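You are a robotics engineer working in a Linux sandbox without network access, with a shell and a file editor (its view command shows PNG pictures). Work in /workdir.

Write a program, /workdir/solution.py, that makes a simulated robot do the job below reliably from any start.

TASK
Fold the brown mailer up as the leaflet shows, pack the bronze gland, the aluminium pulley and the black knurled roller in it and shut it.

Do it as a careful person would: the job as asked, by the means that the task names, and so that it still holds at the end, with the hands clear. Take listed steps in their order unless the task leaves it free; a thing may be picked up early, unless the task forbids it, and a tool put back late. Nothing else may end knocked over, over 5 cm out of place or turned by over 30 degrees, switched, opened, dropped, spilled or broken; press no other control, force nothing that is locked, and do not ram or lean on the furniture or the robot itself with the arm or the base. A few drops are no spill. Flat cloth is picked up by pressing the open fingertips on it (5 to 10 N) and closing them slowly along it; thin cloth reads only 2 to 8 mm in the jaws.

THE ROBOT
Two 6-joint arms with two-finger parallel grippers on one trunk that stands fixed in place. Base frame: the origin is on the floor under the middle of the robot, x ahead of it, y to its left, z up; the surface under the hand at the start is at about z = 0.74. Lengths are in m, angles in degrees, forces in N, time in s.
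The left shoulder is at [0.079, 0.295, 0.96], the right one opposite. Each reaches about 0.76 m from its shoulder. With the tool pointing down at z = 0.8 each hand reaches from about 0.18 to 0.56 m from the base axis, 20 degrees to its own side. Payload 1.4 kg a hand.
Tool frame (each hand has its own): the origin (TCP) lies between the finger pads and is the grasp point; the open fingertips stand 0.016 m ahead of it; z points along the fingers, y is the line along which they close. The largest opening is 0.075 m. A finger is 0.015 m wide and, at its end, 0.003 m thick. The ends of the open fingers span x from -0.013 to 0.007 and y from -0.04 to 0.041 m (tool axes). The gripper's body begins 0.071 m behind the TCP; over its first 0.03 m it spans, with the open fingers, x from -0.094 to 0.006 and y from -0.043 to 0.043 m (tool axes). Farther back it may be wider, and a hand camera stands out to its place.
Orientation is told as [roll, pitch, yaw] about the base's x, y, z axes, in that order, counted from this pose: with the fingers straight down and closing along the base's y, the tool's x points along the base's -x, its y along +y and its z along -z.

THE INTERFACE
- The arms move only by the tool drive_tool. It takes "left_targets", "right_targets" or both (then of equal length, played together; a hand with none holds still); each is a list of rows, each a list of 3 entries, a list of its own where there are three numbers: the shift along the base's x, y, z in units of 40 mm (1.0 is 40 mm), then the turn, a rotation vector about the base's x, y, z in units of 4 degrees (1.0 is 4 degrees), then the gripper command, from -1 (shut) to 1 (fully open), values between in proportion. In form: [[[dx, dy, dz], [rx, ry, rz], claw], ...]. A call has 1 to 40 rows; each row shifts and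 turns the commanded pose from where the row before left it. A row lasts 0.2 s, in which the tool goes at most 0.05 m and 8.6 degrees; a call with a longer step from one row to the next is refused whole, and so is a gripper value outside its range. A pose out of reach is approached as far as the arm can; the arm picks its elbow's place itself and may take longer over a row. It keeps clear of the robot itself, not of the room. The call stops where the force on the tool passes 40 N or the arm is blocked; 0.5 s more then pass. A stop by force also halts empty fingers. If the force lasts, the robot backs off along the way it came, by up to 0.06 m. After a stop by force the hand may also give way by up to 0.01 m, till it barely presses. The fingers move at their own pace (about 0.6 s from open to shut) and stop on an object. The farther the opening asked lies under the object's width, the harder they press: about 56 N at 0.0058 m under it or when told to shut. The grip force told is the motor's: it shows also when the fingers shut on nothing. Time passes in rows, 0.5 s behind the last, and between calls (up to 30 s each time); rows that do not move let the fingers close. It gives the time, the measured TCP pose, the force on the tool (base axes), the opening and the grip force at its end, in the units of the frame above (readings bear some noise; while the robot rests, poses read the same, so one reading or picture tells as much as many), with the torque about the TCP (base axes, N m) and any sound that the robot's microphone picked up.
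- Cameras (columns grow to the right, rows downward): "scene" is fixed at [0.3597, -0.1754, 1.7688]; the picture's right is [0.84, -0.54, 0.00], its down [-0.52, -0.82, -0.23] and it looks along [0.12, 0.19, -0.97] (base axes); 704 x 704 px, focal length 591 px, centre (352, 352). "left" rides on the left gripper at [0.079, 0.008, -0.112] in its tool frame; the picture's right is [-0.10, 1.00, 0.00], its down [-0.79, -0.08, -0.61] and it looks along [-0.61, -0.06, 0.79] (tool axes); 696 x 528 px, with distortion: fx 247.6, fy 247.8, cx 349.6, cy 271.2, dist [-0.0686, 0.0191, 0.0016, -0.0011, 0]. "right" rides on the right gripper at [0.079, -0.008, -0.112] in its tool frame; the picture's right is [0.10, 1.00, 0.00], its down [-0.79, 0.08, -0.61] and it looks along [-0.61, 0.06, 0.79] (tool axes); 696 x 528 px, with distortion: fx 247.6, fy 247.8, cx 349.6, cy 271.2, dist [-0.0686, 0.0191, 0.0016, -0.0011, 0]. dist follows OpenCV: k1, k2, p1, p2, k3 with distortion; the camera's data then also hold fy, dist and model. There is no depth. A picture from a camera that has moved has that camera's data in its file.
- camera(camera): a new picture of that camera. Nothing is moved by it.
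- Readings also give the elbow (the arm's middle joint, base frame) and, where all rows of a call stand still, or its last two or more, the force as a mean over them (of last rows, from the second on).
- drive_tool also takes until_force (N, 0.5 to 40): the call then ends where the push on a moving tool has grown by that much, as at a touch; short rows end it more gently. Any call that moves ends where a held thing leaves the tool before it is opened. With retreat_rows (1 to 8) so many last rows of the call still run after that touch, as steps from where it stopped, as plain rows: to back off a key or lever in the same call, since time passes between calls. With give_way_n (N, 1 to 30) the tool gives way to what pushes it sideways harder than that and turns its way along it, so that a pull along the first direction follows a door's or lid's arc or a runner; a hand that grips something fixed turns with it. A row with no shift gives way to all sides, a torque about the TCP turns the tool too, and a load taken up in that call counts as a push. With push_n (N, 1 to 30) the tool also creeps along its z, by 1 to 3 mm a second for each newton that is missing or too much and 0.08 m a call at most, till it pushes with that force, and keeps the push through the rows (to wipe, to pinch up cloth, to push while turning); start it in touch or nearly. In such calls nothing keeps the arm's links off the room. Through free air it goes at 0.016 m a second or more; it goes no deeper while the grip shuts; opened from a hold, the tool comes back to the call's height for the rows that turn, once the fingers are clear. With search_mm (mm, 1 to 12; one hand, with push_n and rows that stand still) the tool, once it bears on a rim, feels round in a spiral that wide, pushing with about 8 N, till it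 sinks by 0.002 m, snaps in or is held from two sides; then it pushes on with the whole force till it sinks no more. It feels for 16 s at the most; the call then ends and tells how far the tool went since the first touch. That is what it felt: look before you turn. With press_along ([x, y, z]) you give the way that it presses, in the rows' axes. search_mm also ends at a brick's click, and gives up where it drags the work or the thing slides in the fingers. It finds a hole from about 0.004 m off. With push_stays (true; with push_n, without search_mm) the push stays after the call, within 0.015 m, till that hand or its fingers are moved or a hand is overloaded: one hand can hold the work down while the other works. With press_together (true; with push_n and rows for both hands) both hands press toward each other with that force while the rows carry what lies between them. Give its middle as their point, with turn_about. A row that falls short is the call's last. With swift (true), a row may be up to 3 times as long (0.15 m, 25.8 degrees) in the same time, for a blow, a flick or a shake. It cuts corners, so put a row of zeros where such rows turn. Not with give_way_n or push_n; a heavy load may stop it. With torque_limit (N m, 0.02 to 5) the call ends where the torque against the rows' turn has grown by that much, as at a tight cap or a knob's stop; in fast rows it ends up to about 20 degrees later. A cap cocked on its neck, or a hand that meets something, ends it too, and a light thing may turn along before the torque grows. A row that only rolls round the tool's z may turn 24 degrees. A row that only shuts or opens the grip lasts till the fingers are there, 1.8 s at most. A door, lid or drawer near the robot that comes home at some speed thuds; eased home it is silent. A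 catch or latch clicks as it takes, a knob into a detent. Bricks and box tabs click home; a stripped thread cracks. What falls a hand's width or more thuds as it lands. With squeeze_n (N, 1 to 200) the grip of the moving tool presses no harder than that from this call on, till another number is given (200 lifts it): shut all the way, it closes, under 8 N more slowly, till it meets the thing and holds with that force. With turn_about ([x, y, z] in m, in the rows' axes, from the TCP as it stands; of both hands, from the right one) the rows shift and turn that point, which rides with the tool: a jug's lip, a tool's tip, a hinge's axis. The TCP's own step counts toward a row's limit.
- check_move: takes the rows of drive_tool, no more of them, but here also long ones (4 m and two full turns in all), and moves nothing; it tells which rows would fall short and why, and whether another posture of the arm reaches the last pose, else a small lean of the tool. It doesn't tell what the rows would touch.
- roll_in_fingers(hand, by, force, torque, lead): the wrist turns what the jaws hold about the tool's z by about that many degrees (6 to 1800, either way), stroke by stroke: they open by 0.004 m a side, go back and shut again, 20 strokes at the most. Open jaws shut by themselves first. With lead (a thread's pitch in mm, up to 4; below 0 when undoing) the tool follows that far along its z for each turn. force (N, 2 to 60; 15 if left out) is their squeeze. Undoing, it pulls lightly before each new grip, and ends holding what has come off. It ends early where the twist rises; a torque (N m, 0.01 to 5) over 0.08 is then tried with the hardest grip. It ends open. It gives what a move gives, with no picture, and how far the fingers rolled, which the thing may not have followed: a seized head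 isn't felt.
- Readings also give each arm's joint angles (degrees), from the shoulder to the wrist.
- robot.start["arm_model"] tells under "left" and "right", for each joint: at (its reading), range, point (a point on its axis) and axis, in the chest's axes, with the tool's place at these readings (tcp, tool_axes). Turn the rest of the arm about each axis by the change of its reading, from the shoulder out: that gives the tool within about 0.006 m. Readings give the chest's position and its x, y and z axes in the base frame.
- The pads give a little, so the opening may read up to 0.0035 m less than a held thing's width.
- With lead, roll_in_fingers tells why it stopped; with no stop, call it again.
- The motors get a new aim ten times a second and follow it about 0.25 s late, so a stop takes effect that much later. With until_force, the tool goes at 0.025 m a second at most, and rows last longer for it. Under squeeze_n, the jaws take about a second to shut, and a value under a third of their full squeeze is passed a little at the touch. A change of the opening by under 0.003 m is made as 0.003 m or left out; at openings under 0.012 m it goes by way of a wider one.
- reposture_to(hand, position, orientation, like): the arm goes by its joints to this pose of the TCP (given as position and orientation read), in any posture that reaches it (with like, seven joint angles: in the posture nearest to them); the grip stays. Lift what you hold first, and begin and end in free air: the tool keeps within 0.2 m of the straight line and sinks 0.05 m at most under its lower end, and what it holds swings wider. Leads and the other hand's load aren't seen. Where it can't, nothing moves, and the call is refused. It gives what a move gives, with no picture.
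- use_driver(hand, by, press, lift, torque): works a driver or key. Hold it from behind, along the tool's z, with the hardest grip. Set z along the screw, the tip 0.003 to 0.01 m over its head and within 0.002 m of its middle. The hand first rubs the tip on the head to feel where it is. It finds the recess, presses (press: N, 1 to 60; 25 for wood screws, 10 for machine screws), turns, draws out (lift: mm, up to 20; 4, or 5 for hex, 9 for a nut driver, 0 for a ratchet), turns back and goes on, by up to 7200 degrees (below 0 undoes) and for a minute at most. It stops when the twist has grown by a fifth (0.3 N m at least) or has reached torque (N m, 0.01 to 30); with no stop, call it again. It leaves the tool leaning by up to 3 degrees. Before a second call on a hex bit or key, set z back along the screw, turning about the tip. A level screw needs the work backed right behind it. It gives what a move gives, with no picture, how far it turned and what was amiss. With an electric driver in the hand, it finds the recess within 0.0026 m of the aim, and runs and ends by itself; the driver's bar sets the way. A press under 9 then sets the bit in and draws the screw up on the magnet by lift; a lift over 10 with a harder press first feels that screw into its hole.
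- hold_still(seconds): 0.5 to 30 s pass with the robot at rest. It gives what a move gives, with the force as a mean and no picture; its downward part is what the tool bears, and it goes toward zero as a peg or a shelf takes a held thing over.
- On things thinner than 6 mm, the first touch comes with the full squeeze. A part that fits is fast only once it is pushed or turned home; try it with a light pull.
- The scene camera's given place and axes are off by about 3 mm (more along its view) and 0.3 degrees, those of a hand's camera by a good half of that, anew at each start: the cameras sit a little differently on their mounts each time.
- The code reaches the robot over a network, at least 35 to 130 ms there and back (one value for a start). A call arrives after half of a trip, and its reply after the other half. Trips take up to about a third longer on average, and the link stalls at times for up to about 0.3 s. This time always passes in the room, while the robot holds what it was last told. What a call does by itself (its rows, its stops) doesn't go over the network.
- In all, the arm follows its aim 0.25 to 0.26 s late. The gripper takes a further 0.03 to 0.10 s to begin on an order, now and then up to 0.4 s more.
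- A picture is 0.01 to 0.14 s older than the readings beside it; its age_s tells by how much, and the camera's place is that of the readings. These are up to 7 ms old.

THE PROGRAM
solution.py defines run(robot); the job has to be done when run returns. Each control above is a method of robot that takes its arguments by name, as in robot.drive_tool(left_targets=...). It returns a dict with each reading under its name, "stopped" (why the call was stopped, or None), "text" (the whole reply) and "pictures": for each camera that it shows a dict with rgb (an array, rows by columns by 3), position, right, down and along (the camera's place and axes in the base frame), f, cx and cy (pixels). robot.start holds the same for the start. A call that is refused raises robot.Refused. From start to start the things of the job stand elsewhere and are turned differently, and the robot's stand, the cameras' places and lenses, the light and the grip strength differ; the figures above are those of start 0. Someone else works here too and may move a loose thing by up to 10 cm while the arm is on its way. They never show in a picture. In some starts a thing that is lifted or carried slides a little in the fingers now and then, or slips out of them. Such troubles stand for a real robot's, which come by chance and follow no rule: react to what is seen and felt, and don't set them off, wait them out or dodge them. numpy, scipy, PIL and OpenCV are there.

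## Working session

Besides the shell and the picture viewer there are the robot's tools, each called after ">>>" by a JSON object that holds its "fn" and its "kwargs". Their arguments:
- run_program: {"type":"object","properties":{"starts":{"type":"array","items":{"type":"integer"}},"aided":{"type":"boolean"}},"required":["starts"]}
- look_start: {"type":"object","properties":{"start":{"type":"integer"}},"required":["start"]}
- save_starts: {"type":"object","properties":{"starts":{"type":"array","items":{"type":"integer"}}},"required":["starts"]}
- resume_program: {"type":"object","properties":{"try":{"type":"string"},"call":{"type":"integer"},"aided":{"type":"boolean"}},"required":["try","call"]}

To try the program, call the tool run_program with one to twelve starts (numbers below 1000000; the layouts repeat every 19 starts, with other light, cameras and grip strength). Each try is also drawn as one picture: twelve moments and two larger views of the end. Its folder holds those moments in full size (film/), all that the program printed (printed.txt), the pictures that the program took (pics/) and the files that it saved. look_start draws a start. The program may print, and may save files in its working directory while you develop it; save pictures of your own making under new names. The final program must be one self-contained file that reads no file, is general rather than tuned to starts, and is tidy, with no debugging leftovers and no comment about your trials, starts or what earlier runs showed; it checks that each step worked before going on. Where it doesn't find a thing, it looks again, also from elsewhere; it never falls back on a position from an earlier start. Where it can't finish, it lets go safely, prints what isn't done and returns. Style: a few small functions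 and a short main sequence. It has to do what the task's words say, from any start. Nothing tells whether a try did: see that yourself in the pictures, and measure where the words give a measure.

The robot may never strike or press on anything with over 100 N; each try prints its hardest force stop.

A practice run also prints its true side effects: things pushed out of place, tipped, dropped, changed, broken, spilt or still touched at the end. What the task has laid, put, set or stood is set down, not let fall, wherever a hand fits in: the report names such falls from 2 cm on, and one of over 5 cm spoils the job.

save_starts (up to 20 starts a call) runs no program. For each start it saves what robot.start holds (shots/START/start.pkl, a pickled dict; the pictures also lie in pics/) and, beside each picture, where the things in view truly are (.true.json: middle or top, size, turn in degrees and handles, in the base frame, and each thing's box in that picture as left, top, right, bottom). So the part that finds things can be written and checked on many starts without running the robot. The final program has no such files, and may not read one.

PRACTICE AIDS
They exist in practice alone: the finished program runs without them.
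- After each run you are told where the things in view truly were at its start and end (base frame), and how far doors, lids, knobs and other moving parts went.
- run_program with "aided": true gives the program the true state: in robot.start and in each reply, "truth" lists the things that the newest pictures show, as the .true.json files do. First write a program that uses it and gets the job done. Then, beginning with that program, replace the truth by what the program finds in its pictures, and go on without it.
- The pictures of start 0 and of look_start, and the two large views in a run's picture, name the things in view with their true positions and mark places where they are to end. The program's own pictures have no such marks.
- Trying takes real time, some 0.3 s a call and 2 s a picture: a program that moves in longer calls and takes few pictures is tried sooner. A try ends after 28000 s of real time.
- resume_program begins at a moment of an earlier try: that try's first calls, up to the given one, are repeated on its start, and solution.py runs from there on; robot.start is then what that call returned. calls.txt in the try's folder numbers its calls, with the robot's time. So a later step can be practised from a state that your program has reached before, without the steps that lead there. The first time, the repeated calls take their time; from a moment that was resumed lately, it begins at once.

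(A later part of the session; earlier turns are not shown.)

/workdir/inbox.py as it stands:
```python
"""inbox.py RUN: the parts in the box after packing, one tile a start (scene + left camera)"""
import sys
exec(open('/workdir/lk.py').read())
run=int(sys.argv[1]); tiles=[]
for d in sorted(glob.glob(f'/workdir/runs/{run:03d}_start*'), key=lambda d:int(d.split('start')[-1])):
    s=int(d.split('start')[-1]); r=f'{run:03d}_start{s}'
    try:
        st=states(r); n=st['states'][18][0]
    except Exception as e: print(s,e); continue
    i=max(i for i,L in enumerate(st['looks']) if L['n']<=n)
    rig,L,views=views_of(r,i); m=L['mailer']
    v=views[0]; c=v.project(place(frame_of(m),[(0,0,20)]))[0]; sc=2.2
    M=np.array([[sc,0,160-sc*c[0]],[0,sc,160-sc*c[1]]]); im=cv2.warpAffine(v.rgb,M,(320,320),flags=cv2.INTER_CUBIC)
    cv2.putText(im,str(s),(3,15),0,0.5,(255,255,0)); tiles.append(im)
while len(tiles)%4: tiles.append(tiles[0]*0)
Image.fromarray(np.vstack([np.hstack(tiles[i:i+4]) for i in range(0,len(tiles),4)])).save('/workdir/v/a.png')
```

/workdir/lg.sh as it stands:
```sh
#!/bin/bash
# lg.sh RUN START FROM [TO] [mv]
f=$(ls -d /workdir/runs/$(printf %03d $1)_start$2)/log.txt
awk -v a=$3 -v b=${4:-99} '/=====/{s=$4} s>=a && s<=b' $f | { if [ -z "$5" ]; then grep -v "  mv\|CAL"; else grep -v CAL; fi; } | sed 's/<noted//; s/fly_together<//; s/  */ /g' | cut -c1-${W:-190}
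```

>>> {"fn": "run_program", "kwargs": {"starts": [20,21,22,25,26,28,29,30,31,38], "aided": true}}

```text
start 20: the program ran to its end; ended at 948 s after 633 calls; force stops 0; side effects: none; picture: runs/097_start20/film.png
truly, at the start (base frame, m): brown mailer middle [0.4, -0.045, 0.741], turned -99.0 degrees; bronze gland middle [0.366, 0.366, 0.748], turned -113.0 degrees; brown mailer inside top [0.404, -0.046, 0.743], turned -99.0 degrees; aluminium pulley middle [0.541, 0.176, 0.748], turned -103.0 degrees; black knurled roller middle [0.541, -0.246, 0.748], turned -36.0 degrees; brown mailer right front ear middle [0.296, -0.148, 0.741], turned to -0.0 degrees (shut 90.0, open 0.0); brown mailer left front ear middle [0.335, 0.086, 0.741], turned to -0.0 degrees (shut 90.0, open 0.0); brown mailer right outer wall middle [0.379, -0.175, 0.741], turned to -0.0 degrees (shut 90.0, open 0.0); brown mailer front wall middle [0.315, -0.031, 0.741], turned to 0.0 degrees (shut 90.0, open 0.0); brown mailer right wall top middle [0.373, -0.211, 0.741], turned to 0.0 degrees (shut 90.0, open 0.0); brown mailer left outer wall middle [0.422, 0.084, 0.741], turned to -0.0 degrees (shut 90.0, open 0.0); brown mailer left wall top middle [0.428, 0.12, 0.741], turned to 0.0 degrees (shut 90.0, open 0.0); brown mailer left inner wall middle [0.434, 0.156, 0.741], turned to 0.0 degrees (shut 90.0, open 0.0); brown mailer right inner wall middle [0.367, -0.246, 0.741], turned to 0.0 degrees (shut 90.0, open 0.0); brown mailer right back ear middle [0.465, -0.177, 0.741], turned to 0.0 degrees (shut 90.0, open 0.0); brown mailer back wall middle [0.486, -0.06, 0.741], turned to -0.0 degrees (shut 90.0, open 0.0)
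truly, at the end (base frame, m): brown mailer middle [0.397, -0.006, 0.741], turned -90.0 degrees; brown mailer left wall top middle [0.398, 0.089, 0.808], turned to 80.4 degrees (shut 90.0, open 0.0); brown mailer right wall top middle [0.396, -0.101, 0.808], turned to 90.2 degrees (shut 90.0, open 0.0); brown mailer left outer wall middle [0.398, 0.092, 0.775], turned to 89.7 degrees (shut 90.0, open 0.0); brown mailer left inner wall middle [0.398, 0.085, 0.776], turned to 98.9 degrees (shut 90.0, open 0.0); brown mailer right outer wall middle [0.396, -0.105, 0.775], turned to 89.6 degrees (shut 90.0, open 0.0); brown mailer right inner wall middle [0.396, -0.098, 0.775], turned to 89.2 degrees (shut 90.0, open 0.0); brown mailer right lid wing middle [0.398, -0.088, 0.781], turned to 103.3 degrees (shut 90.0, open 0.0); brown mailer lid middle [0.397, -0.006, 0.805], turned to 91.4 degrees (shut 90.0, open 0.0); brown mailer front wall middle [0.343, -0.006, 0.774], turned to 89.2 degrees (shut 90.0, open 0.0); brown mailer tuck flap middle [0.346, -0.006, 0.773], turned to 88.2 degrees (shut 90.0, open 0.0); brown mailer back wall middle [0.45, -0.007, 0.775], turned to 91.1 degrees (shut 90.0, open 0.0)
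truly, parts that move: brown mailer right front ear turns from 90 (shut) to 0 (open) degrees: -0 at the start, -10.7 to 162.5 on the way, 89.5 at the end; brown mailer left front ear turns from 90 (shut) to 0 (open) degrees: -0 at the start, -10.7 to 167.7 on the way, 89.5 at the end; brown mailer right outer wall turns from 90 (shut) to 0 (open) degrees: -0 at the start, -0 to 90.6 on the way, 89.6 at the end; brown mailer front wall turns from 90 (shut) to 0 (open) degrees: 0 at the start, 0 to 140.2 on the way, 89.2 at the end; brown mailer right wall top turns from 90 (shut) to 0 (open) degrees: 0 at the start, -0.3 to 98.8 on the way, 90.2 at the end; brown mailer left outer wall turns from 90 (shut) to 0 (open) degrees: -0 at the start, -0 to 90.5 on the way, 89.7 at the end; brown mailer left wall top turns from 90 (shut) to 0 (open) degrees: 0 at the start, 0 to 98.8 on the way, 80.4 at the end; brown mailer left inner wall turns from 90 (shut) to 0 (open) degrees: 0 at the start, 0 to 111.2 on the way, 98.9 at the end
ALL DONE
t 948

start 21: the program ran to its end; ended at 930 s after 628 calls; force stops 0; side effects: none; picture: runs/097_start21/film.png
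truly, at the start (base frame, m): brown mailer middle [0.456, 0.146, 0.741], turned -171.0 degrees; bronze gland middle [0.443, 0.372, 0.748], turned 109.0 degrees; brown mailer inside top [0.456, 0.142, 0.743], turned -171.0 degrees; aluminium pulley middle [0.562, 0.32, 0.748], turned 95.0 degrees; black knurled roller middle [0.416, -0.259, 0.748], turned 106.0 degrees; brown mailer right back ear middle [0.352, 0.042, 0.741], turned to 0.0 degrees (shut 90.0, open 0.0); brown mailer right lid wing middle [0.373, -0.042, 0.741], turned to 0.0 degrees (shut 90.0, open 0.0); brown mailer right inner wall middle [0.255, 0.113, 0.741], turned to -0.0 degrees (shut 90.0, open 0.0); brown mailer right wall top middle [0.29, 0.119, 0.741], turned to -0.0 degrees (shut 90.0, open 0.0); brown mailer right outer wall middle [0.326, 0.125, 0.741], turned to -0.0 degrees (shut 90.0, open 0.0); brown mailer lid middle [0.483, -0.025, 0.741], turned to -0.0 degrees (shut 90.0, open 0.0); brown mailer right front ear middle [0.325, 0.211, 0.741], turned to -0.0 degrees (shut 90.0, open 0.0); brown mailer back wall middle [0.469, 0.06, 0.741], turned to -0.0 degrees (shut 90.0, open 0.0); brown mailer tuck flap middle [0.496, -0.105, 0.741], turned to -0.0 degrees (shut 90.0, open 0.0); brown mailer front wall middle [0.442, 0.231, 0.741], turned to 0.0 degrees (shut 90.0, open 0.0); brown mailer left lid wing middle [0.593, -0.007, 0.741], turned to 0.0 degrees (shut 90.0, open 0.0)
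truly, at the end (base frame, m): brown mailer left wall top middle [0.4, 0.105, 0.808], turned to 80.4 degrees (shut 90.0, open 0.0); brown mailer right wall top middle [0.395, -0.086, 0.808], turned to 89.4 degrees (shut 90.0, open 0.0); brown mailer left outer wall middle [0.401, 0.108, 0.775], turned to 89.7 degrees (shut 90.0, open 0.0); brown mailer left inner wall middle [0.4, 0.101, 0.776], turned to 98.9 degrees (shut 90.0, open 0.0); brown mailer left lid wing middle [0.401, 0.09, 0.783], turned to 104.8 degrees (shut 90.0, open 0.0); brown mailer right outer wall middle [0.395, -0.089, 0.775], turned to 89.6 degrees (shut 90.0, open 0.0); brown mailer right inner wall middle [0.395, -0.082, 0.775], turned to 90.0 degrees (shut 90.0, open 0.0); brown mailer right lid wing middle [0.396, -0.072, 0.783], turned to 103.3 degrees (shut 90.0, open 0.0); brown mailer lid middle [0.398, 0.009, 0.806], turned to 90.0 degrees (shut 90.0, open 0.0); brown mailer tuck flap middle [0.346, 0.011, 0.776], turned to 89.6 degrees (shut 90.0, open 0.0); brown mailer front wall middle [0.343, 0.011, 0.774], turned to 89.2 degrees (shut 90.0, open 0.0); brown mailer back wall middle [0.451, 0.008, 0.775], turned to 91.1 degrees (shut 90.0, open 0.0)
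truly, parts that move: brown mailer right back ear turns from 90 (shut) to 0 (open) degrees: 0 at the start, -73.5 to 166.9 on the way, 89.5 at the end; brown mailer right lid wing turns from 90 (shut) to 0 (open) degrees: 0 at the start, -1.4 to 172 on the way, 103.3 at the end; brown mailer right inner wall turns from 90 (shut) to 0 (open) degrees: -0 at the start, -0 to 110.1 on the way, 90 at the end; brown mailer right wall top turns from 90 (shut) to 0 (open) degrees: -0 at the start, -0.3 to 98.5 on the way, 89.4 at the end; brown mailer right outer wall turns from 90 (shut) to 0 (open) degrees: -0 at the start, -0 to 90.8 on the way, 89.6 at the end; brown mailer lid turns from 90 (shut) to 0 (open) degrees: -0 at the start, -5.2 to 90 on the way, 90 at the end; brown mailer right front ear turns from 90 (shut) to 0 (open) degrees: -0 at the start, -5.1 to 163.8 on the way, 89.5 at the end; brown mailer back wall turns from 90 (shut) to 0 (open) degrees: -0 at the start, -0 to 160.9 on the way, 91.1 at the end
ALL DONE
t 930

start 22: the program ran to its end; ended at 890 s after 621 calls; force stops 0; side effects: none; picture: runs/097_start22/film.png
truly, at the start (base frame, m): brown mailer middle [0.432, -0.168, 0.741], turned -40.0 degrees; bronze gland middle [0.375, 0.171, 0.748], turned -133.0 degrees; brown mailer inside top [0.435, -0.165, 0.743], turned -40.0 degrees; aluminium pulley middle [0.547, 0.244, 0.748], turned 97.0 degrees; black knurled roller middle [0.476, -0.385, 0.748], turned 9.0 degrees; brown mailer left front ear middle [0.286, -0.158, 0.741], turned to -0.0 degrees (shut 90.0, open 0.0); brown mailer left outer wall middle [0.331, -0.084, 0.741], turned to -0.0 degrees (shut 90.0, open 0.0); brown mailer front wall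 middle [0.377, -0.235, 0.741], turned to 0.0 degrees (shut 90.0, open 0.0); brown mailer left wall top middle [0.303, -0.061, 0.741], turned to 0.0 degrees (shut 90.0, open 0.0); brown mailer left inner wall middle [0.276, -0.038, 0.741], turned to 0.0 degrees (shut 90.0, open 0.0); brown mailer left back ear middle [0.396, -0.026, 0.741], turned to 0.0 degrees (shut 90.0, open 0.0); brown mailer back wall middle [0.488, -0.101, 0.741], turned to -0.0 degrees (shut 90.0, open 0.0); brown mailer right front ear middle [0.469, -0.31, 0.741], turned to -0.0 degrees (shut 90.0, open 0.0); brown mailer right outer wall middle [0.533, -0.252, 0.741], turned to -0.0 degrees (shut 90.0, open 0.0); brown mailer left lid wing middle [0.457, 0.036, 0.741], turned to 0.0 degrees (shut 90.0, open 0.0); brown mailer lid middle [0.543, -0.036, 0.741], turned to -0.0 degrees (shut 90.0, open 0.0)
truly, at the end (base frame, m): brown mailer left wall top middle [0.412, 0.103, 0.808], turned to 80.6 degrees (shut 90.0, open 0.0); brown mailer right wall top middle [0.408, -0.087, 0.808], turned to 90.1 degrees (shut 90.0, open 0.0); brown mailer left outer wall middle [0.412, 0.107, 0.775], turned to 89.7 degrees (shut 90.0, open 0.0); brown mailer left inner wall middle [0.412, 0.1, 0.776], turned to 98.7 degrees (shut 90.0, open 0.0); brown mailer right outer wall middle [0.408, -0.09, 0.775], turned to 89.6 degrees (shut 90.0, open 0.0); brown mailer right inner wall middle [0.408, -0.083, 0.775], turned to 89.3 degrees (shut 90.0, open 0.0); brown mailer right lid wing middle [0.41, -0.073, 0.781], turned to 103.2 degrees (shut 90.0, open 0.0); brown mailer lid middle [0.41, 0.008, 0.805], turned to 91.4 degrees (shut 90.0, open 0.0); brown mailer front wall middle [0.355, 0.009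, 0.774], turned to 89.2 degrees (shut 90.0, open 0.0); brown mailer tuck flap middle [0.358, 0.009, 0.773], turned to 88.2 degrees (shut 90.0, open 0.0); brown mailer back wall middle [0.463, 0.007, 0.775], turned to 91.1 degrees (shut 90.0, open 0.0)
truly, parts that move: brown mailer left front ear turns from 90 (shut) to 0 (open) degrees: -0 at the start, -7.1 to 164.1 on the way, 89.5 at the end; brown mailer left outer wall turns from 90 (shut) to 0 (open) degrees: -0 at the start, -0 to 90.5 on the way, 89.7 at the end; brown mailer front wall turns from 90 (shut) to 0 (open) degrees: 0 at the start, 0 to 138.4 on the way, 89.2 at the end; brown mailer left wall top turns from 90 (shut) to 0 (open) degrees: 0 at the start, 0 to 98.8 on the way, 80.6 at the end; brown mailer left inner wall turns from 90 (shut) to 0 (open) degrees: 0 at the start, 0 to 110.1 on the way, 98.7 at the end; brown mailer left back ear turns from 90 (shut) to 0 (open) degrees: 0 at the start, -70.6 to 172 on the way, 89.5 at the end; brown mailer back wall turns from 90 (shut) to 0 (open) degrees: -0 at the start, -0 to 160.1 on the way, 91.1 at the end; brown mailer right front ear turns from 90 (shut) to 0 (open) degrees: -0 at the start, -7.1 to 162.4 on the way, 89.5 at the end
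ALL DONE
t 889

start 25: the program ran to its end; ended at 896 s after 624 calls; force stops 0; side effects: none; picture: runs/097_start25/film.png
truly, at the start (base frame, m): brown mailer middle [0.525, 0.049, 0.741], turned 106.0 degrees; bronze gland middle [0.621, 0.323, 0.748], turned -28.0 degrees; brown mailer inside top [0.521, 0.048, 0.743], turned 106.0 degrees; aluminium pulley middle [0.325, 0.307, 0.748], turned -28.0 degrees; black knurled roller middle [0.372, -0.167, 0.748], turned 91.0 degrees; brown mailer left lid wing middle [0.39, -0.106, 0.741], turned to 0.0 degrees (shut 90.0, open 0.0); brown mailer tuck flap middle [0.281, -0.022, 0.741], turned to -0.0 degrees (shut 90.0, open 0.0); brown mailer lid middle [0.359, 0.001, 0.741], turned to -0.0 degrees (shut 90.0, open 0.0); brown mailer right back ear middle [0.409, 0.139, 0.741], turned to 0.0 degrees (shut 90.0, open 0.0); brown mailer right lid wing middle [0.328, 0.108, 0.741], turned to 0.0 degrees (shut 90.0, open 0.0); brown mailer right inner wall middle [0.468, 0.244, 0.741], turned to 0.0 degrees (shut 90.0, open 0.0); brown mailer right wall top middle [0.478, 0.21, 0.741], turned to 0.0 degrees (shut 90.0, open 0.0); brown mailer left back ear middle [0.476, -0.089, 0.741], turned to 0.0 degrees (shut 90.0, open 0.0); brown mailer right outer wall middle [0.488, 0.175, 0.741], turned to -0.0 degrees (shut 90.0, open 0.0); brown mailer back wall middle [0.441, 0.025, 0.741], turned to -0.0 degrees (shut 90.0, open 0.0); brown mailer left outer wall middle [0.561, -0.077, 0.741], turned to -0.0 degrees (shut 90.0, open 0.0)
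truly, at the end (base frame, m): brown mailer middle [0.406, 0.008, 0.741], turned -89.0 degrees; brown mailer left wall top middle [0.405, 0.103, 0.808], turned to 80.0 degrees (shut 90.0, open 0.0); brown mailer right wall top middle [0.407, -0.088, 0.808], turned to 89.4 degrees (shut 90.0, open 0.0); brown mailer left outer wall middle [0.405, 0.106, 0.775], turned to 89.7 degrees (shut 90.0, open 0.0); brown mailer left inner wall middle [0.405, 0.099, 0.776], turned to 99.3 degrees (shut 90.0, open 0.0); brown mailer right outer wall middle [0.407, -0.091, 0.775], turned to 89.6 degrees (shut 90.0, open 0.0); brown mailer right inner wall middle [0.407, -0.084, 0.775], turned to 89.9 degrees (shut 90.0, open 0.0); brown mailer right lid wing middle [0.408, -0.074, 0.781], turned to 103.3 degrees (shut 90.0, open 0.0); brown mailer lid middle [0.406, 0.008, 0.805], turned to 91.4 degrees (shut 90.0, open 0.0); brown mailer front wall middle [0.351, 0.007, 0.774], turned to 89.2 degrees (shut 90.0, open 0.0); brown mailer tuck flap middle [0.354, 0.007, 0.773], turned to 88.2 degrees (shut 90.0, open 0.0); brown mailer back wall middle [0.459, 0.008, 0.775], turned to 91.2 degrees (shut 90.0, open 0.0)
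truly, parts that move: brown mailer left lid wing turns from 90 (shut) to 0 (open) degrees: 0 at the start, -5.7 to 172 on the way, 103.2 at the end; brown mailer tuck flap turns from 90 (shut) to 0 (open) degrees: -0 at the start, -0 to 128.2 on the way, 88.2 at the end; brown mailer lid turns from 90 (shut) to 0 (open) degrees: -0 at the start, -5.5 to 91.4 on the way, 91.4 at the end; brown mailer right back ear turns from 90 (shut) to 0 (open) degrees: 0 at the start, -73.9 to 169.4 on the way, 89.5 at the end; brown mailer right lid wing turns from 90 (shut) to 0 (open) degrees: 0 at the start, -1.4 to 172 on the way, 103.3 at the end; brown mailer right inner wall turns from 90 (shut) to 0 (open) degrees: 0 at the start, 0 to 110.5 on the way, 89.9 at the end; brown mailer right wall top turns from 90 (shut) to 0 (open) degrees: 0 at the start, -0.3 to 98.2 on the way, 89.4 at the end; brown mailer left back ear turns from 90 (shut) to 0 (open) degrees: 0 at the start, -73.9 to 172 on the way, 89.6 at the end
ALL DONE
t 896

start 26: the program ran to its end; ended at 872 s after 605 calls; force stops 0; side effects: none; picture: runs/097_start26/film.png
truly, at the start (base frame, m): brown mailer middle [0.269, -0.01, 0.741], turned -84.0 degrees; bronze gland middle [0.514, 0.248, 0.748], turned -40.0 degrees; brown mailer inside top [0.273, -0.01, 0.743], turned -84.0 degrees; aluminium pulley middle [0.586, 0.149, 0.748], turned -85.0 degrees; black knurled roller middle [0.381, -0.418, 0.748], turned -176.0 degrees; brown mailer right outer wall middle [0.282, -0.141, 0.741], turned to -0.0 degrees (shut 90.0, open 0.0); brown mailer right wall top middle [0.285, -0.177, 0.741], turned to 0.0 degrees (shut 90.0, open 0.0); brown mailer right back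 ear middle [0.366, -0.12, 0.741], turned to 0.0 degrees (shut 90.0, open 0.0); brown mailer right inner wall middle [0.289, -0.213, 0.741], turned to 0.0 degrees (shut 90.0, open 0.0); brown mailer right front ear middle [0.195, -0.137, 0.741], turned to -0.0 degrees (shut 90.0, open 0.0); brown mailer back wall middle [0.356, -0.001, 0.741], turned to -0.0 degrees (shut 90.0, open 0.0); brown mailer right lid wing middle [0.451, -0.104, 0.741], turned to 0.0 degrees (shut 90.0, open 0.0); brown mailer front wall middle [0.183, -0.018, 0.741], turned to -0.0 degrees (shut 90.0, open 0.0); brown mailer lid middle [0.441, 0.007, 0.741], turned to -0.0 degrees (shut 90.0, open 0.0); brown mailer left back ear middle [0.342, 0.117, 0.741], turned to 0.0 degrees (shut 90.0, open 0.0); brown mailer left outer wall middle [0.256, 0.121, 0.741], turned to -0.0 degrees (shut 90.0, open 0.0)
truly, at the end (base frame, m): brown mailer right wall top middle [0.407, -0.093, 0.808], turned to 88.1 degrees (shut 90.0, open 0.0); brown mailer left wall top middle [0.405, 0.097, 0.808], turned to 80.7 degrees (shut 90.0, open 0.0); brown mailer right outer wall middle [0.407, -0.097, 0.775], turned to 89.6 degrees (shut 90.0, open 0.0); brown mailer left outer wall middle [0.405, 0.1, 0.775], turned to 89.7 degrees (shut 90.0, open 0.0); brown mailer right inner wall middle [0.407, -0.09, 0.775], turned to 91.3 degrees (shut 90.0, open 0.0); brown mailer left inner wall middle [0.405, 0.093, 0.776], turned to 98.6 degrees (shut 90.0, open 0.0); brown mailer right lid wing middle [0.408, -0.08, 0.781], turned to 103.3 degrees (shut 90.0, open 0.0); brown mailer lid middle [0.406, 0.002, 0.805], turned to 91.4 degrees (shut 90.0, open 0.0); brown mailer front wall middle [0.352, 0.001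, 0.774], turned to 89.2 degrees (shut 90.0, open 0.0); brown mailer tuck flap middle [0.355, 0.001, 0.773], turned to 88.2 degrees (shut 90.0, open 0.0); brown mailer back wall middle [0.459, 0.002, 0.775], turned to 91.2 degrees (shut 90.0, open 0.0); leaflet middle [0.766, -0.133, 0.873], turned -99.0 degrees
truly, parts that move: brown mailer right outer wall turns from 90 (shut) to 0 (open) degrees: -0 at the start, -0 to 90.6 on the way, 89.6 at the end; brown mailer right wall top turns from 90 (shut) to 0 (open) degrees: 0 at the start, -0.3 to 93.9 on the way, 88.1 at the end; brown mailer right back ear turns from 90 (shut) to 0 (open) degrees: 0 at the start, -71.7 to 169.2 on the way, 89.5 at the end; brown mailer right inner wall turns from 90 (shut) to 0 (open) degrees: 0 at the start, 0 to 110.6 on the way, 91.3 at the end; brown mailer right front ear turns from 90 (shut) to 0 (open) degrees: -0 at the start, -13 to 163.9 on the way, 89.5 at the end; brown mailer back wall turns from 90 (shut) to 0 (open) degrees: -0 at the start, -0 to 160.4 on the way, 91.2 at the end; brown mailer right lid wing turns from 90 (shut) to 0 (open) degrees: 0 at the start, -1.4 to 172 on the way, 103.3 at the end; brown mailer front wall turns from 90 (shut) to 0 (open) degrees: -0 at the start, -0 to 141.2 on the way, 89.2 at the end
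ALL DONE
t 871

start 28: the program ran to its end; ended at 870 s after 620 calls; force stops 0; side effects: none; picture: runs/097_start28/film.png
truly, at the start (base frame, m): brown mailer middle [0.425, -0.101, 0.741], turned -96.0 degrees; bronze gland middle [0.473, 0.302, 0.748], turned -169.0 degrees; brown mailer inside top [0.429, -0.102, 0.743], turned -96.0 degrees; aluminium pulley middle [0.536, 0.18, 0.748], turned 22.0 degrees; black knurled roller middle [0.561, -0.396, 0.748], turned 10.0 degrees; brown mailer left front ear middle [0.351, 0.025, 0.741], turned to -0.0 degrees (shut 90.0, open 0.0); brown mailer left inner wall middle [0.444, 0.101, 0.741], turned to 0.0 degrees (shut 90.0, open 0.0); brown mailer left wall top middle [0.441, 0.066, 0.741], turned to 0.0 degrees (shut 90.0, open 0.0); brown mailer right front ear middle [0.328, -0.211, 0.741], turned to -0.0 degrees (shut 90.0, open 0.0); brown mailer front wall middle [0.338, -0.093, 0.741], turned to 0.0 degrees (shut 90.0, open 0.0); brown mailer left outer wall middle [0.437, 0.03, 0.741], turned to -0.0 degrees (shut 90.0, open 0.0); brown mailer right outer wall middle [0.412, -0.232, 0.741], turned to -0.0 degrees (shut 90.0, open 0.0); brown mailer right wall top middle [0.409, -0.268, 0.741], turned to 0.0 degrees (shut 90.0, open 0.0); brown mailer right inner wall middle [0.405, -0.304, 0.741], turned to 0.0 degrees (shut 90.0, open 0.0); brown mailer left back ear middle [0.521, 0.009, 0.741], turned to 0.0 degrees (shut 90.0, open 0.0); brown mailer right back ear middle [0.499, -0.228, 0.741], turned to 0.0 degrees (shut 90.0, open 0.0)
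truly, at the end (base frame, m): brown mailer left wall top middle [0.415, 0.096, 0.808], turned to 80.0 degrees (shut 90.0, open 0.0); brown mailer right wall top middle [0.409, -0.095, 0.808], turned to 89.8 degrees (shut 90.0, open 0.0); brown mailer left outer wall middle [0.415, 0.099, 0.775], turned to 89.7 degrees (shut 90.0, open 0.0); brown mailer left inner wall middle [0.415, 0.092, 0.776], turned to 99.3 degrees (shut 90.0, open 0.0); brown mailer left lid wing middle [0.415, 0.082, 0.783], turned to 103.2 degrees (shut 90.0, open 0.0); brown mailer right outer wall middle [0.409, -0.098, 0.775], turned to 89.6 degrees (shut 90.0, open 0.0); brown mailer right inner wall middle [0.409, -0.091, 0.775], turned to 89.6 degrees (shut 90.0, open 0.0); brown mailer right lid wing middle [0.41, -0.081, 0.783], turned to 102.9 degrees (shut 90.0, open 0.0); brown mailer lid middle [0.412, 0.001, 0.806], turned to 90.2 degrees (shut 90.0, open 0.0); brown mailer tuck flap middle [0.361, 0.002, 0.776], turned to 89.5 degrees (shut 90.0, open 0.0); brown mailer front wall middle [0.358, 0.002, 0.774], turned to 89.2 degrees (shut 90.0, open 0.0); brown mailer back wall middle [0.465, -0.001, 0.775], turned to 91.1 degrees (shut 90.0, open 0.0)
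truly, parts that move: brown mailer left front ear turns from 90 (shut) to 0 (open) degrees: -0 at the start, -7.8 to 163.8 on the way, 89.7 at the end; brown mailer left inner wall turns from 90 (shut) to 0 (open) degrees: 0 at the start, 0 to 111 on the way, 99.3 at the end; brown mailer left wall top turns from 90 (shut) to 0 (open) degrees: 0 at the start, 0 to 98.8 on the way, 80 at the end; brown mailer right front ear turns from 90 (shut) to 0 (open) degrees: -0 at the start, -7.8 to 162 on the way, 89.5 at the end; brown mailer front wall turns from 90 (shut) to 0 (open) degrees: 0 at the start, 0 to 138.8 on the way, 89.2 at the end; brown mailer left outer wall turns from 90 (shut) to 0 (open) degrees: -0 at the start, -0 to 90.5 on the way, 89.7 at the end; brown mailer right outer wall turns from 90 (shut) to 0 (open) degrees: -0 at the start, -0 to 90.5 on the way, 89.6 at the end; brown mailer right wall top turns from 90 (shut) to 0 (open) degrees: 0 at the start, -0.3 to 98.8 on the way, 89.8 at the end
ALL DONE
t 870

start 29: the program ran to its end; ended at 967 s after 643 calls; force stops 0; side effects: none; picture: runs/097_start29/film.png
truly, at the start (base frame, m): brown mailer middle [0.371, 0.036, 0.741], turned -101.0 degrees; bronze gland middle [0.337, 0.265, 0.748], turned -47.0 degrees; brown mailer inside top [0.375, 0.036, 0.743], turned -101.0 degrees; aluminium pulley middle [0.535, 0.243, 0.748], turned -148.0 degrees; black knurled roller middle [0.556, -0.235, 0.748], turned 101.0 degrees; brown mailer right wall top middle [0.339, -0.128, 0.741], turned to 0.0 degrees (shut 90.0, open 0.0); brown mailer right outer wall middle [0.346, -0.093, 0.741], turned to -0.0 degrees (shut 90.0, open 0.0); brown mailer right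 inner wall middle [0.332, -0.163, 0.741], turned to 0.0 degrees (shut 90.0, open 0.0); brown mailer right front ear middle [0.265, -0.064, 0.741], turned to -0.0 degrees (shut 90.0, open 0.0); brown mailer right back ear middle [0.433, -0.097, 0.741], turned to 0.0 degrees (shut 90.0, open 0.0); brown mailer left front ear middle [0.31, 0.17, 0.741], turned to -0.0 degrees (shut 90.0, open 0.0); brown mailer front wall middle [0.286, 0.053, 0.741], turned to 0.0 degrees (shut 90.0, open 0.0); brown mailer left outer wall middle [0.397, 0.166, 0.741], turned to -0.0 degrees (shut 90.0, open 0.0); brown mailer left wall top middle [0.404, 0.201, 0.741], turned to 0.0 degrees (shut 90.0, open 0.0); brown mailer back wall middle [0.457, 0.02, 0.741], turned to -0.0 degrees (shut 90.0, open 0.0); brown mailer right lid wing middle [0.519, -0.106, 0.741], turned to 0.0 degrees (shut 90.0, open 0.0)
truly, at the end (base frame, m): brown mailer middle [0.406, 0.0, 0.741], turned -91.0 degrees; brown mailer left wall top middle [0.407, 0.095, 0.808], turned to 80.1 degrees (shut 90.0, open 0.0); brown mailer right wall top middle [0.405, -0.095, 0.808], turned to 89.4 degrees (shut 90.0, open 0.0); brown mailer left outer wall middle [0.407, 0.099, 0.775], turned to 89.7 degrees (shut 90.0, open 0.0); brown mailer left inner wall middle [0.407, 0.091, 0.776], turned to 99.2 degrees (shut 90.0, open 0.0); brown mailer right outer wall middle [0.405, -0.099, 0.775], turned to 89.6 degrees (shut 90.0, open 0.0); brown mailer right inner wall middle [0.405, -0.091, 0.775], turned to 90.0 degrees (shut 90.0, open 0.0); brown mailer right lid wing middle [0.406, -0.081, 0.781], turned to 103.2 degrees (shut 90.0, open 0.0); brown mailer lid middle [0.406, 0.0, 0.805], turned to 91.4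 degrees (shut 90.0, open 0.0); brown mailer front wall middle [0.351, 0.001, 0.774], turned to 89.2 degrees (shut 90.0, open 0.0); brown mailer tuck flap middle [0.354, 0.001, 0.773], turned to 88.2 degrees (shut 90.0, open 0.0); brown mailer back wall middle [0.459, -0.001, 0.775], turned to 91.1 degrees (shut 90.0, open 0.0)
truly, parts that move: brown mailer right wall top turns from 90 (shut) to 0 (open) degrees: 0 at the start, -0.3 to 98.7 on the way, 89.4 at the end; brown mailer right outer wall turns from 90 (shut) to 0 (open) degrees: -0 at the start, -0 to 90.7 on the way, 89.6 at the end; brown mailer right inner wall turns from 90 (shut) to 0 (open) degrees: 0 at the start, 0 to 110.8 on the way, 90 at the end; brown mailer right front ear turns from 90 (shut) to 0 (open) degrees: -0 at the start, -15.9 to 167.8 on the way, 89.5 at the end; brown mailer right back ear turns from 90 (shut) to 0 (open) degrees: 0 at the start, -66.4 to 166.6 on the way, 89.5 at the end; brown mailer left front ear turns from 90 (shut) to 0 (open) degrees: -0 at the start, -15.9 to 163.4 on the way, 89.7 at the end; brown mailer front wall turns from 90 (shut) to 0 (open) degrees: 0 at the start, 0 to 142.2 on the way, 89.2 at the end; brown mailer left outer wall turns from 90 (shut) to 0 (open) degrees: -0 at the start, -0 to 90.5 on the way, 89.7 at the end
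ALL DONE
t 967

start 30: the program ran to its end; ended at 883 s after 625 calls; force stops 0; side effects: none; picture: runs/097_start30/film.png
truly, at the start (base frame, m): brown mailer middle [0.399, 0.038, 0.741], turned -85.0 degrees; bronze gland middle [0.603, 0.24, 0.748], turned -127.0 degrees; brown mailer inside top [0.403, 0.038, 0.743], turned -85.0 degrees; aluminium pulley middle [0.517, 0.208, 0.748], turned -17.0 degrees; black knurled roller middle [0.636, -0.25, 0.748], turned -118.0 degrees; brown mailer right front ear middle [0.323, -0.087, 0.741], turned to -0.0 degrees (shut 90.0, open 0.0); brown mailer front wall middle [0.312, 0.031, 0.741], turned to 0.0 degrees (shut 90.0, open 0.0); brown mailer right outer wall middle [0.409, -0.093, 0.741], turned to -0.0 degrees (shut 90.0, open 0.0); brown mailer right wall top middle [0.412, -0.129, 0.741], turned to 0.0 degrees (shut 90.0, open 0.0); brown mailer right inner wall middle [0.415, -0.165, 0.741], turned to 0.0 degrees (shut 90.0, open 0.0); brown mailer right back ear middle [0.494, -0.073, 0.741], turned to 0.0 degrees (shut 90.0, open 0.0); brown mailer left front ear middle [0.304, 0.15, 0.741], turned to -0.0 degrees (shut 90.0, open 0.0); brown mailer back wall middle [0.486, 0.045, 0.741], turned to -0.0 degrees (shut 90.0, open 0.0); brown mailer left inner wall middle [0.382, 0.241, 0.741], turned to 0.0 degrees (shut 90.0, open 0.0); brown mailer left outer wall middle [0.388, 0.169, 0.741], turned to -0.0 degrees (shut 90.0, open 0.0); brown mailer left wall top middle [0.385, 0.205, 0.741], turned to 0.0 degrees (shut 90.0, open 0.0)
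truly, at the end (base frame, m): brown mailer middle [0.403, 0.017, 0.741], turned -91.0 degrees; brown mailer left wall top middle [0.404, 0.112, 0.808], turned to 80.5 degrees (shut 90.0, open 0.0); brown mailer right wall top middle [0.401, -0.078, 0.808], turned to 85.9 degrees (shut 90.0, open 0.0); brown mailer left outer wall middle [0.404, 0.116, 0.775], turned to 89.7 degrees (shut 90.0, open 0.0); brown mailer left inner wall middle [0.404, 0.109, 0.776], turned to 98.8 degrees (shut 90.0, open 0.0); brown mailer left lid wing middle [0.405, 0.099, 0.783], turned to 103.3 degrees (shut 90.0, open 0.0); brown mailer right outer wall middle [0.401, -0.081, 0.775], turned to 89.6 degrees (shut 90.0, open 0.0); brown mailer right inner wall middle [0.401, -0.074, 0.776], turned to 93.4 degrees (shut 90.0, open 0.0); brown mailer right lid wing middle [0.402, -0.064, 0.783], turned to 103.3 degrees (shut 90.0, open 0.0); brown mailer lid middle [0.403, 0.017, 0.806], turned to 90.1 degrees (shut 90.0, open 0.0); brown mailer tuck flap middle [0.351, 0.018, 0.776], turned to 89.5 degrees (shut 90.0, open 0.0); brown mailer front wall middle [0.348, 0.018, 0.774], turned to 89.2 degrees (shut 90.0, open 0.0); brown mailer back wall middle [0.456, 0.016, 0.775], turned to 91.1 degrees (shut 90.0, open 0.0)
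truly, parts that move: brown mailer right front ear turns from 90 (shut) to 0 (open) degrees: -0 at the start, -11.8 to 168.6 on the way, 89.5 at the end; brown mailer front wall turns from 90 (shut) to 0 (open) degrees: 0 at the start, 0 to 140.7 on the way, 89.2 at the end; brown mailer right outer wall turns from 90 (shut) to 0 (open) degrees: -0 at the start, -0 to 90.6 on the way, 89.6 at the end; brown mailer right wall top turns from 90 (shut) to 0 (open) degrees: 0 at the start, -0.3 to 97.6 on the way, 85.9 at the end; brown mailer right inner wall turns from 90 (shut) to 0 (open) degrees: 0 at the start, 0 to 110.8 on the way, 93.4 at the end; brown mailer right back ear turns from 90 (shut) to 0 (open) degrees: 0 at the start, -36.6 to 166.7 on the way, 89.5 at the end; brown mailer left front ear turns from 90 (shut) to 0 (open) degrees: -0 at the start, -11.8 to 166.6 on the way, 89.5 at the end; brown mailer back wall turns from 90 (shut) to 0 (open) degrees: -0 at the start, -0 to 150.3 on the way, 91.1 at the end
ALL DONE
t 883

start 31: the program ran to its end; ended at 940 s after 664 calls; force stops 0; side effects: none; picture: runs/097_start31/film.png
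truly, at the start (base frame, m): brown mailer middle [0.475, 0.012, 0.741], turned 62.0 degrees; bronze gland middle [0.477, 0.348, 0.748], turned 8.0 degrees; brown mailer inside top [0.471, 0.014, 0.743], turned 62.0 degrees; aluminium pulley middle [0.478, 0.262, 0.748], turned 91.0 degrees; black knurled roller middle [0.645, -0.257, 0.748], turned -88.0 degrees; brown mailer left lid wing middle [0.27, -0.007, 0.741], turned to 0.0 degrees (shut 90.0, open 0.0); brown mailer left back ear middle [0.344, -0.053, 0.741], turned to 0.0 degrees (shut 90.0, open 0.0); brown mailer left inner wall middle [0.381, -0.168, 0.741], turned to 0.0 degrees (shut 90.0, open 0.0); brown mailer left wall top middle [0.397, -0.136, 0.741], turned to 0.0 degrees (shut 90.0, open 0.0); brown mailer left outer wall middle [0.414, -0.104, 0.741], turned to -0.0 degrees (shut 90.0, open 0.0); brown mailer lid middle [0.322, 0.092, 0.741], turned to -0.0 degrees (shut 90.0, open 0.0); brown mailer back wall middle [0.398, 0.053, 0.741], turned to -0.0 degrees (shut 90.0, open 0.0); brown mailer tuck flap middle [0.249, 0.13, 0.741], turned to -0.0 degrees (shut 90.0, open 0.0); brown mailer left front ear middle [0.496, -0.133, 0.741], turned to -0.0 degrees (shut 90.0, open 0.0); brown mailer front wall middle [0.552, -0.028, 0.741], turned to 0.0 degrees (shut 90.0, open 0.0); brown mailer right lid wing middle [0.374, 0.191, 0.741], turned to 0.0 degrees (shut 90.0, open 0.0)
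truly, at the end (base frame, m): brown mailer left wall top middle [0.401, 0.101, 0.808], turned to 80.4 degrees (shut 90.0, open 0.0); brown mailer right wall top middle [0.405, -0.09, 0.808], turned to 89.7 degrees (shut 90.0, open 0.0); brown mailer left outer wall middle [0.401, 0.104, 0.775], turned to 89.7 degrees (shut 90.0, open 0.0); brown mailer left inner wall middle [0.401, 0.097, 0.776], turned to 98.9 degrees (shut 90.0, open 0.0); brown mailer right outer wall middle [0.405, -0.093, 0.775], turned to 89.6 degrees (shut 90.0, open 0.0); brown mailer left lid wing middle [0.403, 0.087, 0.781], turned to 103.1 degrees (shut 90.0, open 0.0); brown mailer right inner wall middle [0.405, -0.086, 0.775], turned to 89.7 degrees (shut 90.0, open 0.0); brown mailer right lid wing middle [0.406, -0.076, 0.781], turned to 103.3 degrees (shut 90.0, open 0.0); brown mailer lid middle [0.403, 0.005, 0.805], turned to 91.4 degrees (shut 90.0, open 0.0); brown mailer front wall middle [0.349, 0.004, 0.774], turned to 89.2 degrees (shut 90.0, open 0.0); brown mailer tuck flap middle [0.352, 0.004, 0.773], turned to 88.2 degrees (shut 90.0, open 0.0); brown mailer back wall middle [0.456, 0.006, 0.775], turned to 91.2 degrees (shut 90.0, open 0.0)
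truly, parts that move: brown mailer left lid wing turns from 90 (shut) to 0 (open) degrees: 0 at the start, -6.9 to 172 on the way, 103.1 at the end; brown mailer left back ear turns from 90 (shut) to 0 (open) degrees: 0 at the start, -76.7 to 172 on the way, 89.5 at the end; brown mailer left inner wall turns from 90 (shut) to 0 (open) degrees: 0 at the start, 0 to 110 on the way, 98.9 at the end; brown mailer left wall top turns from 90 (shut) to 0 (open) degrees: 0 at the start, 0 to 98.9 on the way, 80.4 at the end; brown mailer left outer wall turns from 90 (shut) to 0 (open) degrees: -0 at the start, -0 to 90.5 on the way, 89.7 at the end; brown mailer lid turns from 90 (shut) to 0 (open) degrees: -0 at the start, -6.2 to 91.4 on the way, 91.4 at the end; brown mailer back wall turns from 90 (shut) to 0 (open) degrees: -0 at the start, -0.1 to 161.9 on the way, 91.2 at the end; brown mailer tuck flap turns from 90 (shut) to 0 (open) degrees: -0 at the start, -0 to 130.3 on the way, 88.2 at the end
ALL DONE
t 939

start 38: the program ran to its end; ended at 840 s after 589 calls; force stops 0; side effects: none; picture: runs/097_start38/film.png
truly, at the start (base frame, m): brown mailer middle [0.438, 0.074, 0.741], turned -60.0 degrees; bronze gland middle [0.469, 0.304, 0.748], turned 146.0 degrees; brown mailer inside top [0.442, 0.076, 0.743], turned -60.0 degrees; aluminium pulley middle [0.77, 0.261, 0.748], turned 176.0 degrees; black knurled roller middle [0.632, -0.307, 0.748], turned 83.0 degrees; brown mailer left inner wall middle [0.336, 0.251, 0.741], turned to 0.0 degrees (shut 90.0, open 0.0); brown mailer left wall top middle [0.354, 0.22, 0.741], turned to 0.0 degrees (shut 90.0, open 0.0); brown mailer left outer wall middle [0.372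, 0.188, 0.741], turned to -0.0 degrees (shut 90.0, open 0.0); brown mailer left front ear middle [0.305, 0.134, 0.741], turned to -0.0 degrees (shut 90.0, open 0.0); brown mailer left back ear middle [0.453, 0.22, 0.741], turned to 0.0 degrees (shut 90.0, open 0.0); brown mailer front wall middle [0.363, 0.031, 0.741], turned to 0.0 degrees (shut 90.0, open 0.0); brown mailer right front ear middle [0.423, -0.071, 0.741], turned to -0.0 degrees (shut 90.0, open 0.0); brown mailer left lid wing middle [0.532, 0.257, 0.741], turned to 0.0 degrees (shut 90.0, open 0.0); brown mailer back wall middle [0.514, 0.118, 0.741], turned to -0.0 degrees (shut 90.0, open 0.0); brown mailer right outer wall middle [0.504, -0.04, 0.741], turned to -0.0 degrees (shut 90.0, open 0.0); brown mailer lid middle [0.588, 0.16, 0.741], turned to -0.0 degrees (shut 90.0, open 0.0)
truly, at the end (base frame, m): brown mailer middle [0.432, -0.028, 0.741], turned -103.0 degrees; bronze gland middle [0.393, 0.439, 0.748], turned 168.0 degrees; brown mailer inside top [0.436, -0.029, 0.743], turned -103.0 degrees; aluminium pulley middle [0.474, 0.436, 0.748], turned -163.0 degrees; black knurled roller middle [0.392, -0.434, 0.748], turned 62.0 degrees; brown mailer right lid wing middle [0.465, -0.15, 0.86], turned to -1.3 degrees (shut 90.0, open 0.0); brown mailer right wall top middle [0.411, -0.121, 0.808], turned to 90.3 degrees (shut 90.0, open 0.0); brown mailer right outer wall middle [0.41, -0.124, 0.775], turned to 89.6 degrees (shut 90.0, open 0.0); brown mailer right inner wall middle [0.412, -0.117, 0.775], turned to 89.1 degrees (shut 90.0, open 0.0); brown mailer right back ear middle [0.441, -0.128, 0.774], turned to 89.5 degrees (shut 90.0, open 0.0); brown mailer left wall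 top middle [0.465, 0.115, 0.789], turned to 55.8 degrees (shut 90.0, open 0.0); brown mailer left inner wall middle [0.458, 0.088, 0.81], turned to 49.6 degrees (shut 90.0, open 0.0); brown mailer left front ear middle [0.424, 0.07, 0.773], turned to 91.3 degrees (shut 90.0, open 0.0); brown mailer left outer wall middle [0.459, 0.092, 0.764], turned to 41.7 degrees (shut 90.0, open 0.0); brown mailer tuck flap middle [0.485, -0.04, 0.941], turned to 17.6 degrees (shut 90.0, open 0.0); brown mailer left lid wing middle [0.512, 0.067, 0.86], turned to 4.0 degrees (shut 90.0, open 0.0)
truly, parts that move: brown mailer left inner wall turns from 90 (shut) to 0 (open) degrees: 0 at the start, -0.3 to 86.9 on the way, 49.6 at the end; brown mailer left wall top turns from 90 (shut) to 0 (open) degrees: 0 at the start, -0.2 to 98.5 on the way, 55.8 at the end; brown mailer left outer wall turns from 90 (shut) to 0 (open) degrees: -0 at the start, -0 to 90.4 on the way, 41.7 at the end; brown mailer left front ear turns from 90 (shut) to 0 (open) degrees: -0 at the start, -8.4 to 161.6 on the way, 91.3 at the end; brown mailer left back ear turns from 90 (shut) to 0 (open) degrees: 0 at the start, -69.8 to 172 on the way, 98.6 at the end; brown mailer front wall turns from 90 (shut) to 0 (open) degrees: 0 at the start, 0 to 139.1 on the way, 90 at the end; brown mailer right front ear turns from 90 (shut) to 0 (open) degrees: -0 at the start, -8.4 to 168.4 on the way, 89.5 at the end; brown mailer left lid wing turns from 90 (shut) to 0 (open) degrees: 0 at the start, -2 to 11.5 on the way, 4 at the end
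t709 14 roll in the left wall: the left wall did not lock
t769 14 roll in the left wall: stopped in row 6 (left hand): the arm was blocked; the commanded pose is now the measured 
t829 14 roll in the left wall: stopped in row 6 (left hand): the arm was blocked; the commanded pose is now the measured 
GAVE UP
t 840
```

```bash
cd /workdir
W=170 ./lg.sh 97 38 14 14 mv | head -64
```

```text
[414 t588] ===== 14 roll in the left wall 
[415 t591] mv fly r [ 94. -36.1 104.8] e[ 0.3 0.6 -0.7] 
[416 t592] mv fly r [ 94. -26.1 75.8] e[ 1.9 -1.4 -1.2] 
[417 t593] mv fly r [ 94. -26.1 75.8] e[ 1.5 1.6 -0.5] 
[418 t593] mv fly r [ 94. -26.1 75.8] e[ 1.8 0.9 -2.2] 
[419 t594] mv fly r [ 94. -26.1 75.8] e[ 1.8 1. -2.1] 
[420 t596] mv move<lift_side_wall r [ 94. -26.1 69.8] e[ 1.4 -3.8 -2.4] F[ 0. 0. -12.] a[-1.5 -0.2 0.3] 
[421 t599] jaws r 0 -> 9.6 24.4 
[422 t601] mv lift_side_wall<close_side r [102.4 -26.1 76.9] e[ 3. -0.7 -6. ] l [-262. -5. 70.] e[ 0.8 -3.7 1.9] 
[423 t603] mv move<lift_side_wall l [-220. -5. 12.] e[-3.1 -4.7 -3.3] 
[424 t606] mv lift_side_wall<close_side r [ 95. -26.1 70.8] e[ 3.2 -2.6 -4. ] F[ 0. 0. -13.] a[-1.5 0.1 -0.4] l [-210.9 -5. 37.7] e[-4.5 -3.2 -5.3] 
[428 t607] LOOK lift_side_wall<close_side [393.4 -3.6 -91.1] [-3.6 -3.6 -0.1] sh0.88 F=89 B=91 Fl=21 lo=10 lt=14(6) li=11(5) lbe=102 lfe=95 rt=80(87) ri=99(93) rw=-5(-2) 
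[429 t611] mv move<lift_side_wall l [-101.3 -5. 119.5] e[-4.6 -1.4 -3.9] 
[433 t612] LOOK lift_side_wall<close_side [394.7 -3.3 -91.3] [-2.3 -3.3 -0.3] sh0.91 F=89 B=89 Fl=21 lo=84 lt=2(6) li=9(6) lbe=102 lfe=94 rt=80(88) ri=99(93) rw=-5(-2) 
[434 t615] mv move<roll_side_wall l [-101. 10. 116.] e[-2.2 -3.1 0.3] 
[435 t618] mv move<roll_side_wall l [-65. 18.2 68. ] e[-4.3 -8.9 -2.8] F[ 0. 0. -4.5] a[-3. -1. -1.5] 
[436 t620] mv move<roll_side_wall l [-54. 23.6 47. ] e[-7.6 1.2 2.1] F[ 2. 0. -3.] a[-1.9 -2.4 1.7] 
[437 t621] mv move<roll_side_wall l [-53. 27.5 32. ] e[-12.8 7.8 7.7] F[ 2. 0. -2.] a[-0.1 -2.8 3. ] 
[438 t623] !! stopped in row 1 (left hand): the held thing left the tool; the commanded pose is now the measured one 
[438 t623] STOP ('left_position', [0.4332, 0.0866, 0.7833]) ('left_ft_force', [0.3, -0.1, -0.1]) ('left_opening', 0.032) ('left_joint angles', [32.0, 28.8, 0.0, 130.7, -2
[440 t625] jaws l 34 -> 33.6 1.3 
[441 t626] mv move<roll_side_wall l [-82. -26.1 75.8] e[-0.6 4.8 18.6] 
[442 t628] jaws l 21 -> 19.4 5.0 
[443 t629] mv move<roll_side_wall l [-88.5 -26.1 75.8] e[ 1.2 5.6 17.7] 
[444 t630] jaws l 0 -> 17.8 27.6 
[445 t631] mv move<seat_side_wall l [-94. -26.1 74.8] e[ 3.4 6.5 18.8] 
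[446 t632] jaws l 14 -> 17.0 25.7 
[447 t634] jaws l 8.4 -> 16.8 25.6 
[448 t636] mv move<seat_side_wall l [-94. -26.1 69.8] e[ 1.8 4.9 21.8] F[ 0. 0. -12.] a[ 0.7 -3. -0.3] 
[449 t637] mv move<seat_side_wall l [-94. -26.1 69.8] e[-0.1 3.1 19.9] F[ 0. 0. -20.] a[ 1. -3. -0.8] 
[450 t639] mv move<seat_side_wall l [-94. -26.1 69.8] e[-0.5 1.9 18.9] F[ 0. 0. -25.] a[ 1.1 -2.8 -0.8] 
[451 t641] mv move<seat_side_wall l [-94. -26.1 75.8] e[ 2.5 5.9 18. ] 
[452 t642] jaws l 20 -> 20.4 1.8 
[453 t644] jaws l 0 -> 16.0 27.0 
[454 t644] mv move<seat_side_wall l [-94. -26.1 74.8] e[ 3.1 7.2 20.1] 
[455 t646] jaws l 14 -> 16.0 17.5 
[456 t647] jaws l 9.4 -> 16.0 27.3 
[457 t650] mv move<seat_side_wall l [-94. -26.1 69.8] e[ 1.5 5.8 23.1] F[ 0. 0. -12.] a[ 1.1 -3. -0.3] 
[458 t651] mv move<seat_side_wall l [-94. -26.1 69.8] e[-0.5 3.9 21.1] F[ 0. 0. -20.] a[ 1.3 -2.8 -0.7] 
[459 t652] mv move<seat_side_wall l [-94. -26.1 69.8] e[-0.9 3.4 20.6] F[ 0. 0. -25.] a[ 1.3 -2.7 -0.8] 
[460 t655] mv move<seat_side_wall l [-94. -26.1 75.8] e[ 2.2 7.3 19.5] 
[461 t657] jaws l 20 -> 20.4 0.4 
[462 t658] jaws l 0 -> 15.4 26.8 
[463 t659] mv move<seat_side_wall l [-94. -26.1 74.8] e[ 2.2 7.4 20. ] 
[464 t661] jaws l 14 -> 15.6 12.7 
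[465 t662] jaws l 7.6 -> 15.2 26.3 
[466 t664] mv move<seat_side_wall l [-94. -26.1 69.8] e[ 0.9 6.1 23.9] F[ 0. 0. -12.] a[ 0.9 -3.1 -0.2] 
[467 t666] mv move<seat_side_wall l [-94. -26.1 69.8] e[-0.4 4.7 21.8] F[ 0. 0. -20.] a[ 1.1 -2.7 -0.4] 
[468 t667] mv move<seat_side_wall l [-94. -26.1 69.8] e[-1.4 3.4 19.6] F[ 0. 0. -25.] a[ 1.2 -2.5 -0.5] 
[469 t670] mv move<seat_side_wall l [-94. -26.1 75.8] e[ 2. 7.9 19.7] 
[470 t671] jaws l 20 -> 19.8 2.1 
[471 t673] jaws l 0 -> 14.8 26.1 
[472 t674] mv move<seat_side_wall l [-94. -26.1 74.8] e[ 2.1 8. 20.8] 
[473 t675] jaws l 14 -> 15.2 8.2 
[474 t676] jaws l 9.0 -> 14.4 27.4 
[475 t679] mv move<seat_side_wall l [-94. -26.1 69.8] e[ 0.6 7.1 23.8] F[ 0. 0. -12.] a[ 1.2 -3.1 -0.2] 
[476 t680] mv move<seat_side_wall l [-94. -26.1 69.8] e[-0.5 5.4 22.4] F[ 0. 0. -20.] a[ 1.4 -2.8 -0.3] 
[477 t682] mv move<seat_side_wall l [-94. -26.1 69.8] e[-2. 3.7 18.5] F[ 0. 0. -25.] a[ 1.2 -2.5 -0.5] 
[478 t684] mv move<seat_side_wall l [-94. -26.1 75.8] e[ 1.9 8.8 20.1] 
[479 t685] jaws l 20 -> 20.2 0.7 
[480 t686] jaws l 0 -> 14.4 29.1 
[481 t687] mv move<seat_side_wall l [-94. -26.1 74.8] e[ 2.3 10.4 21.7] 
[482 t688] jaws l 14 -> 14.0 55.8 
[483 t690] jaws l 8.0 -> 14.2 29.2 
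```

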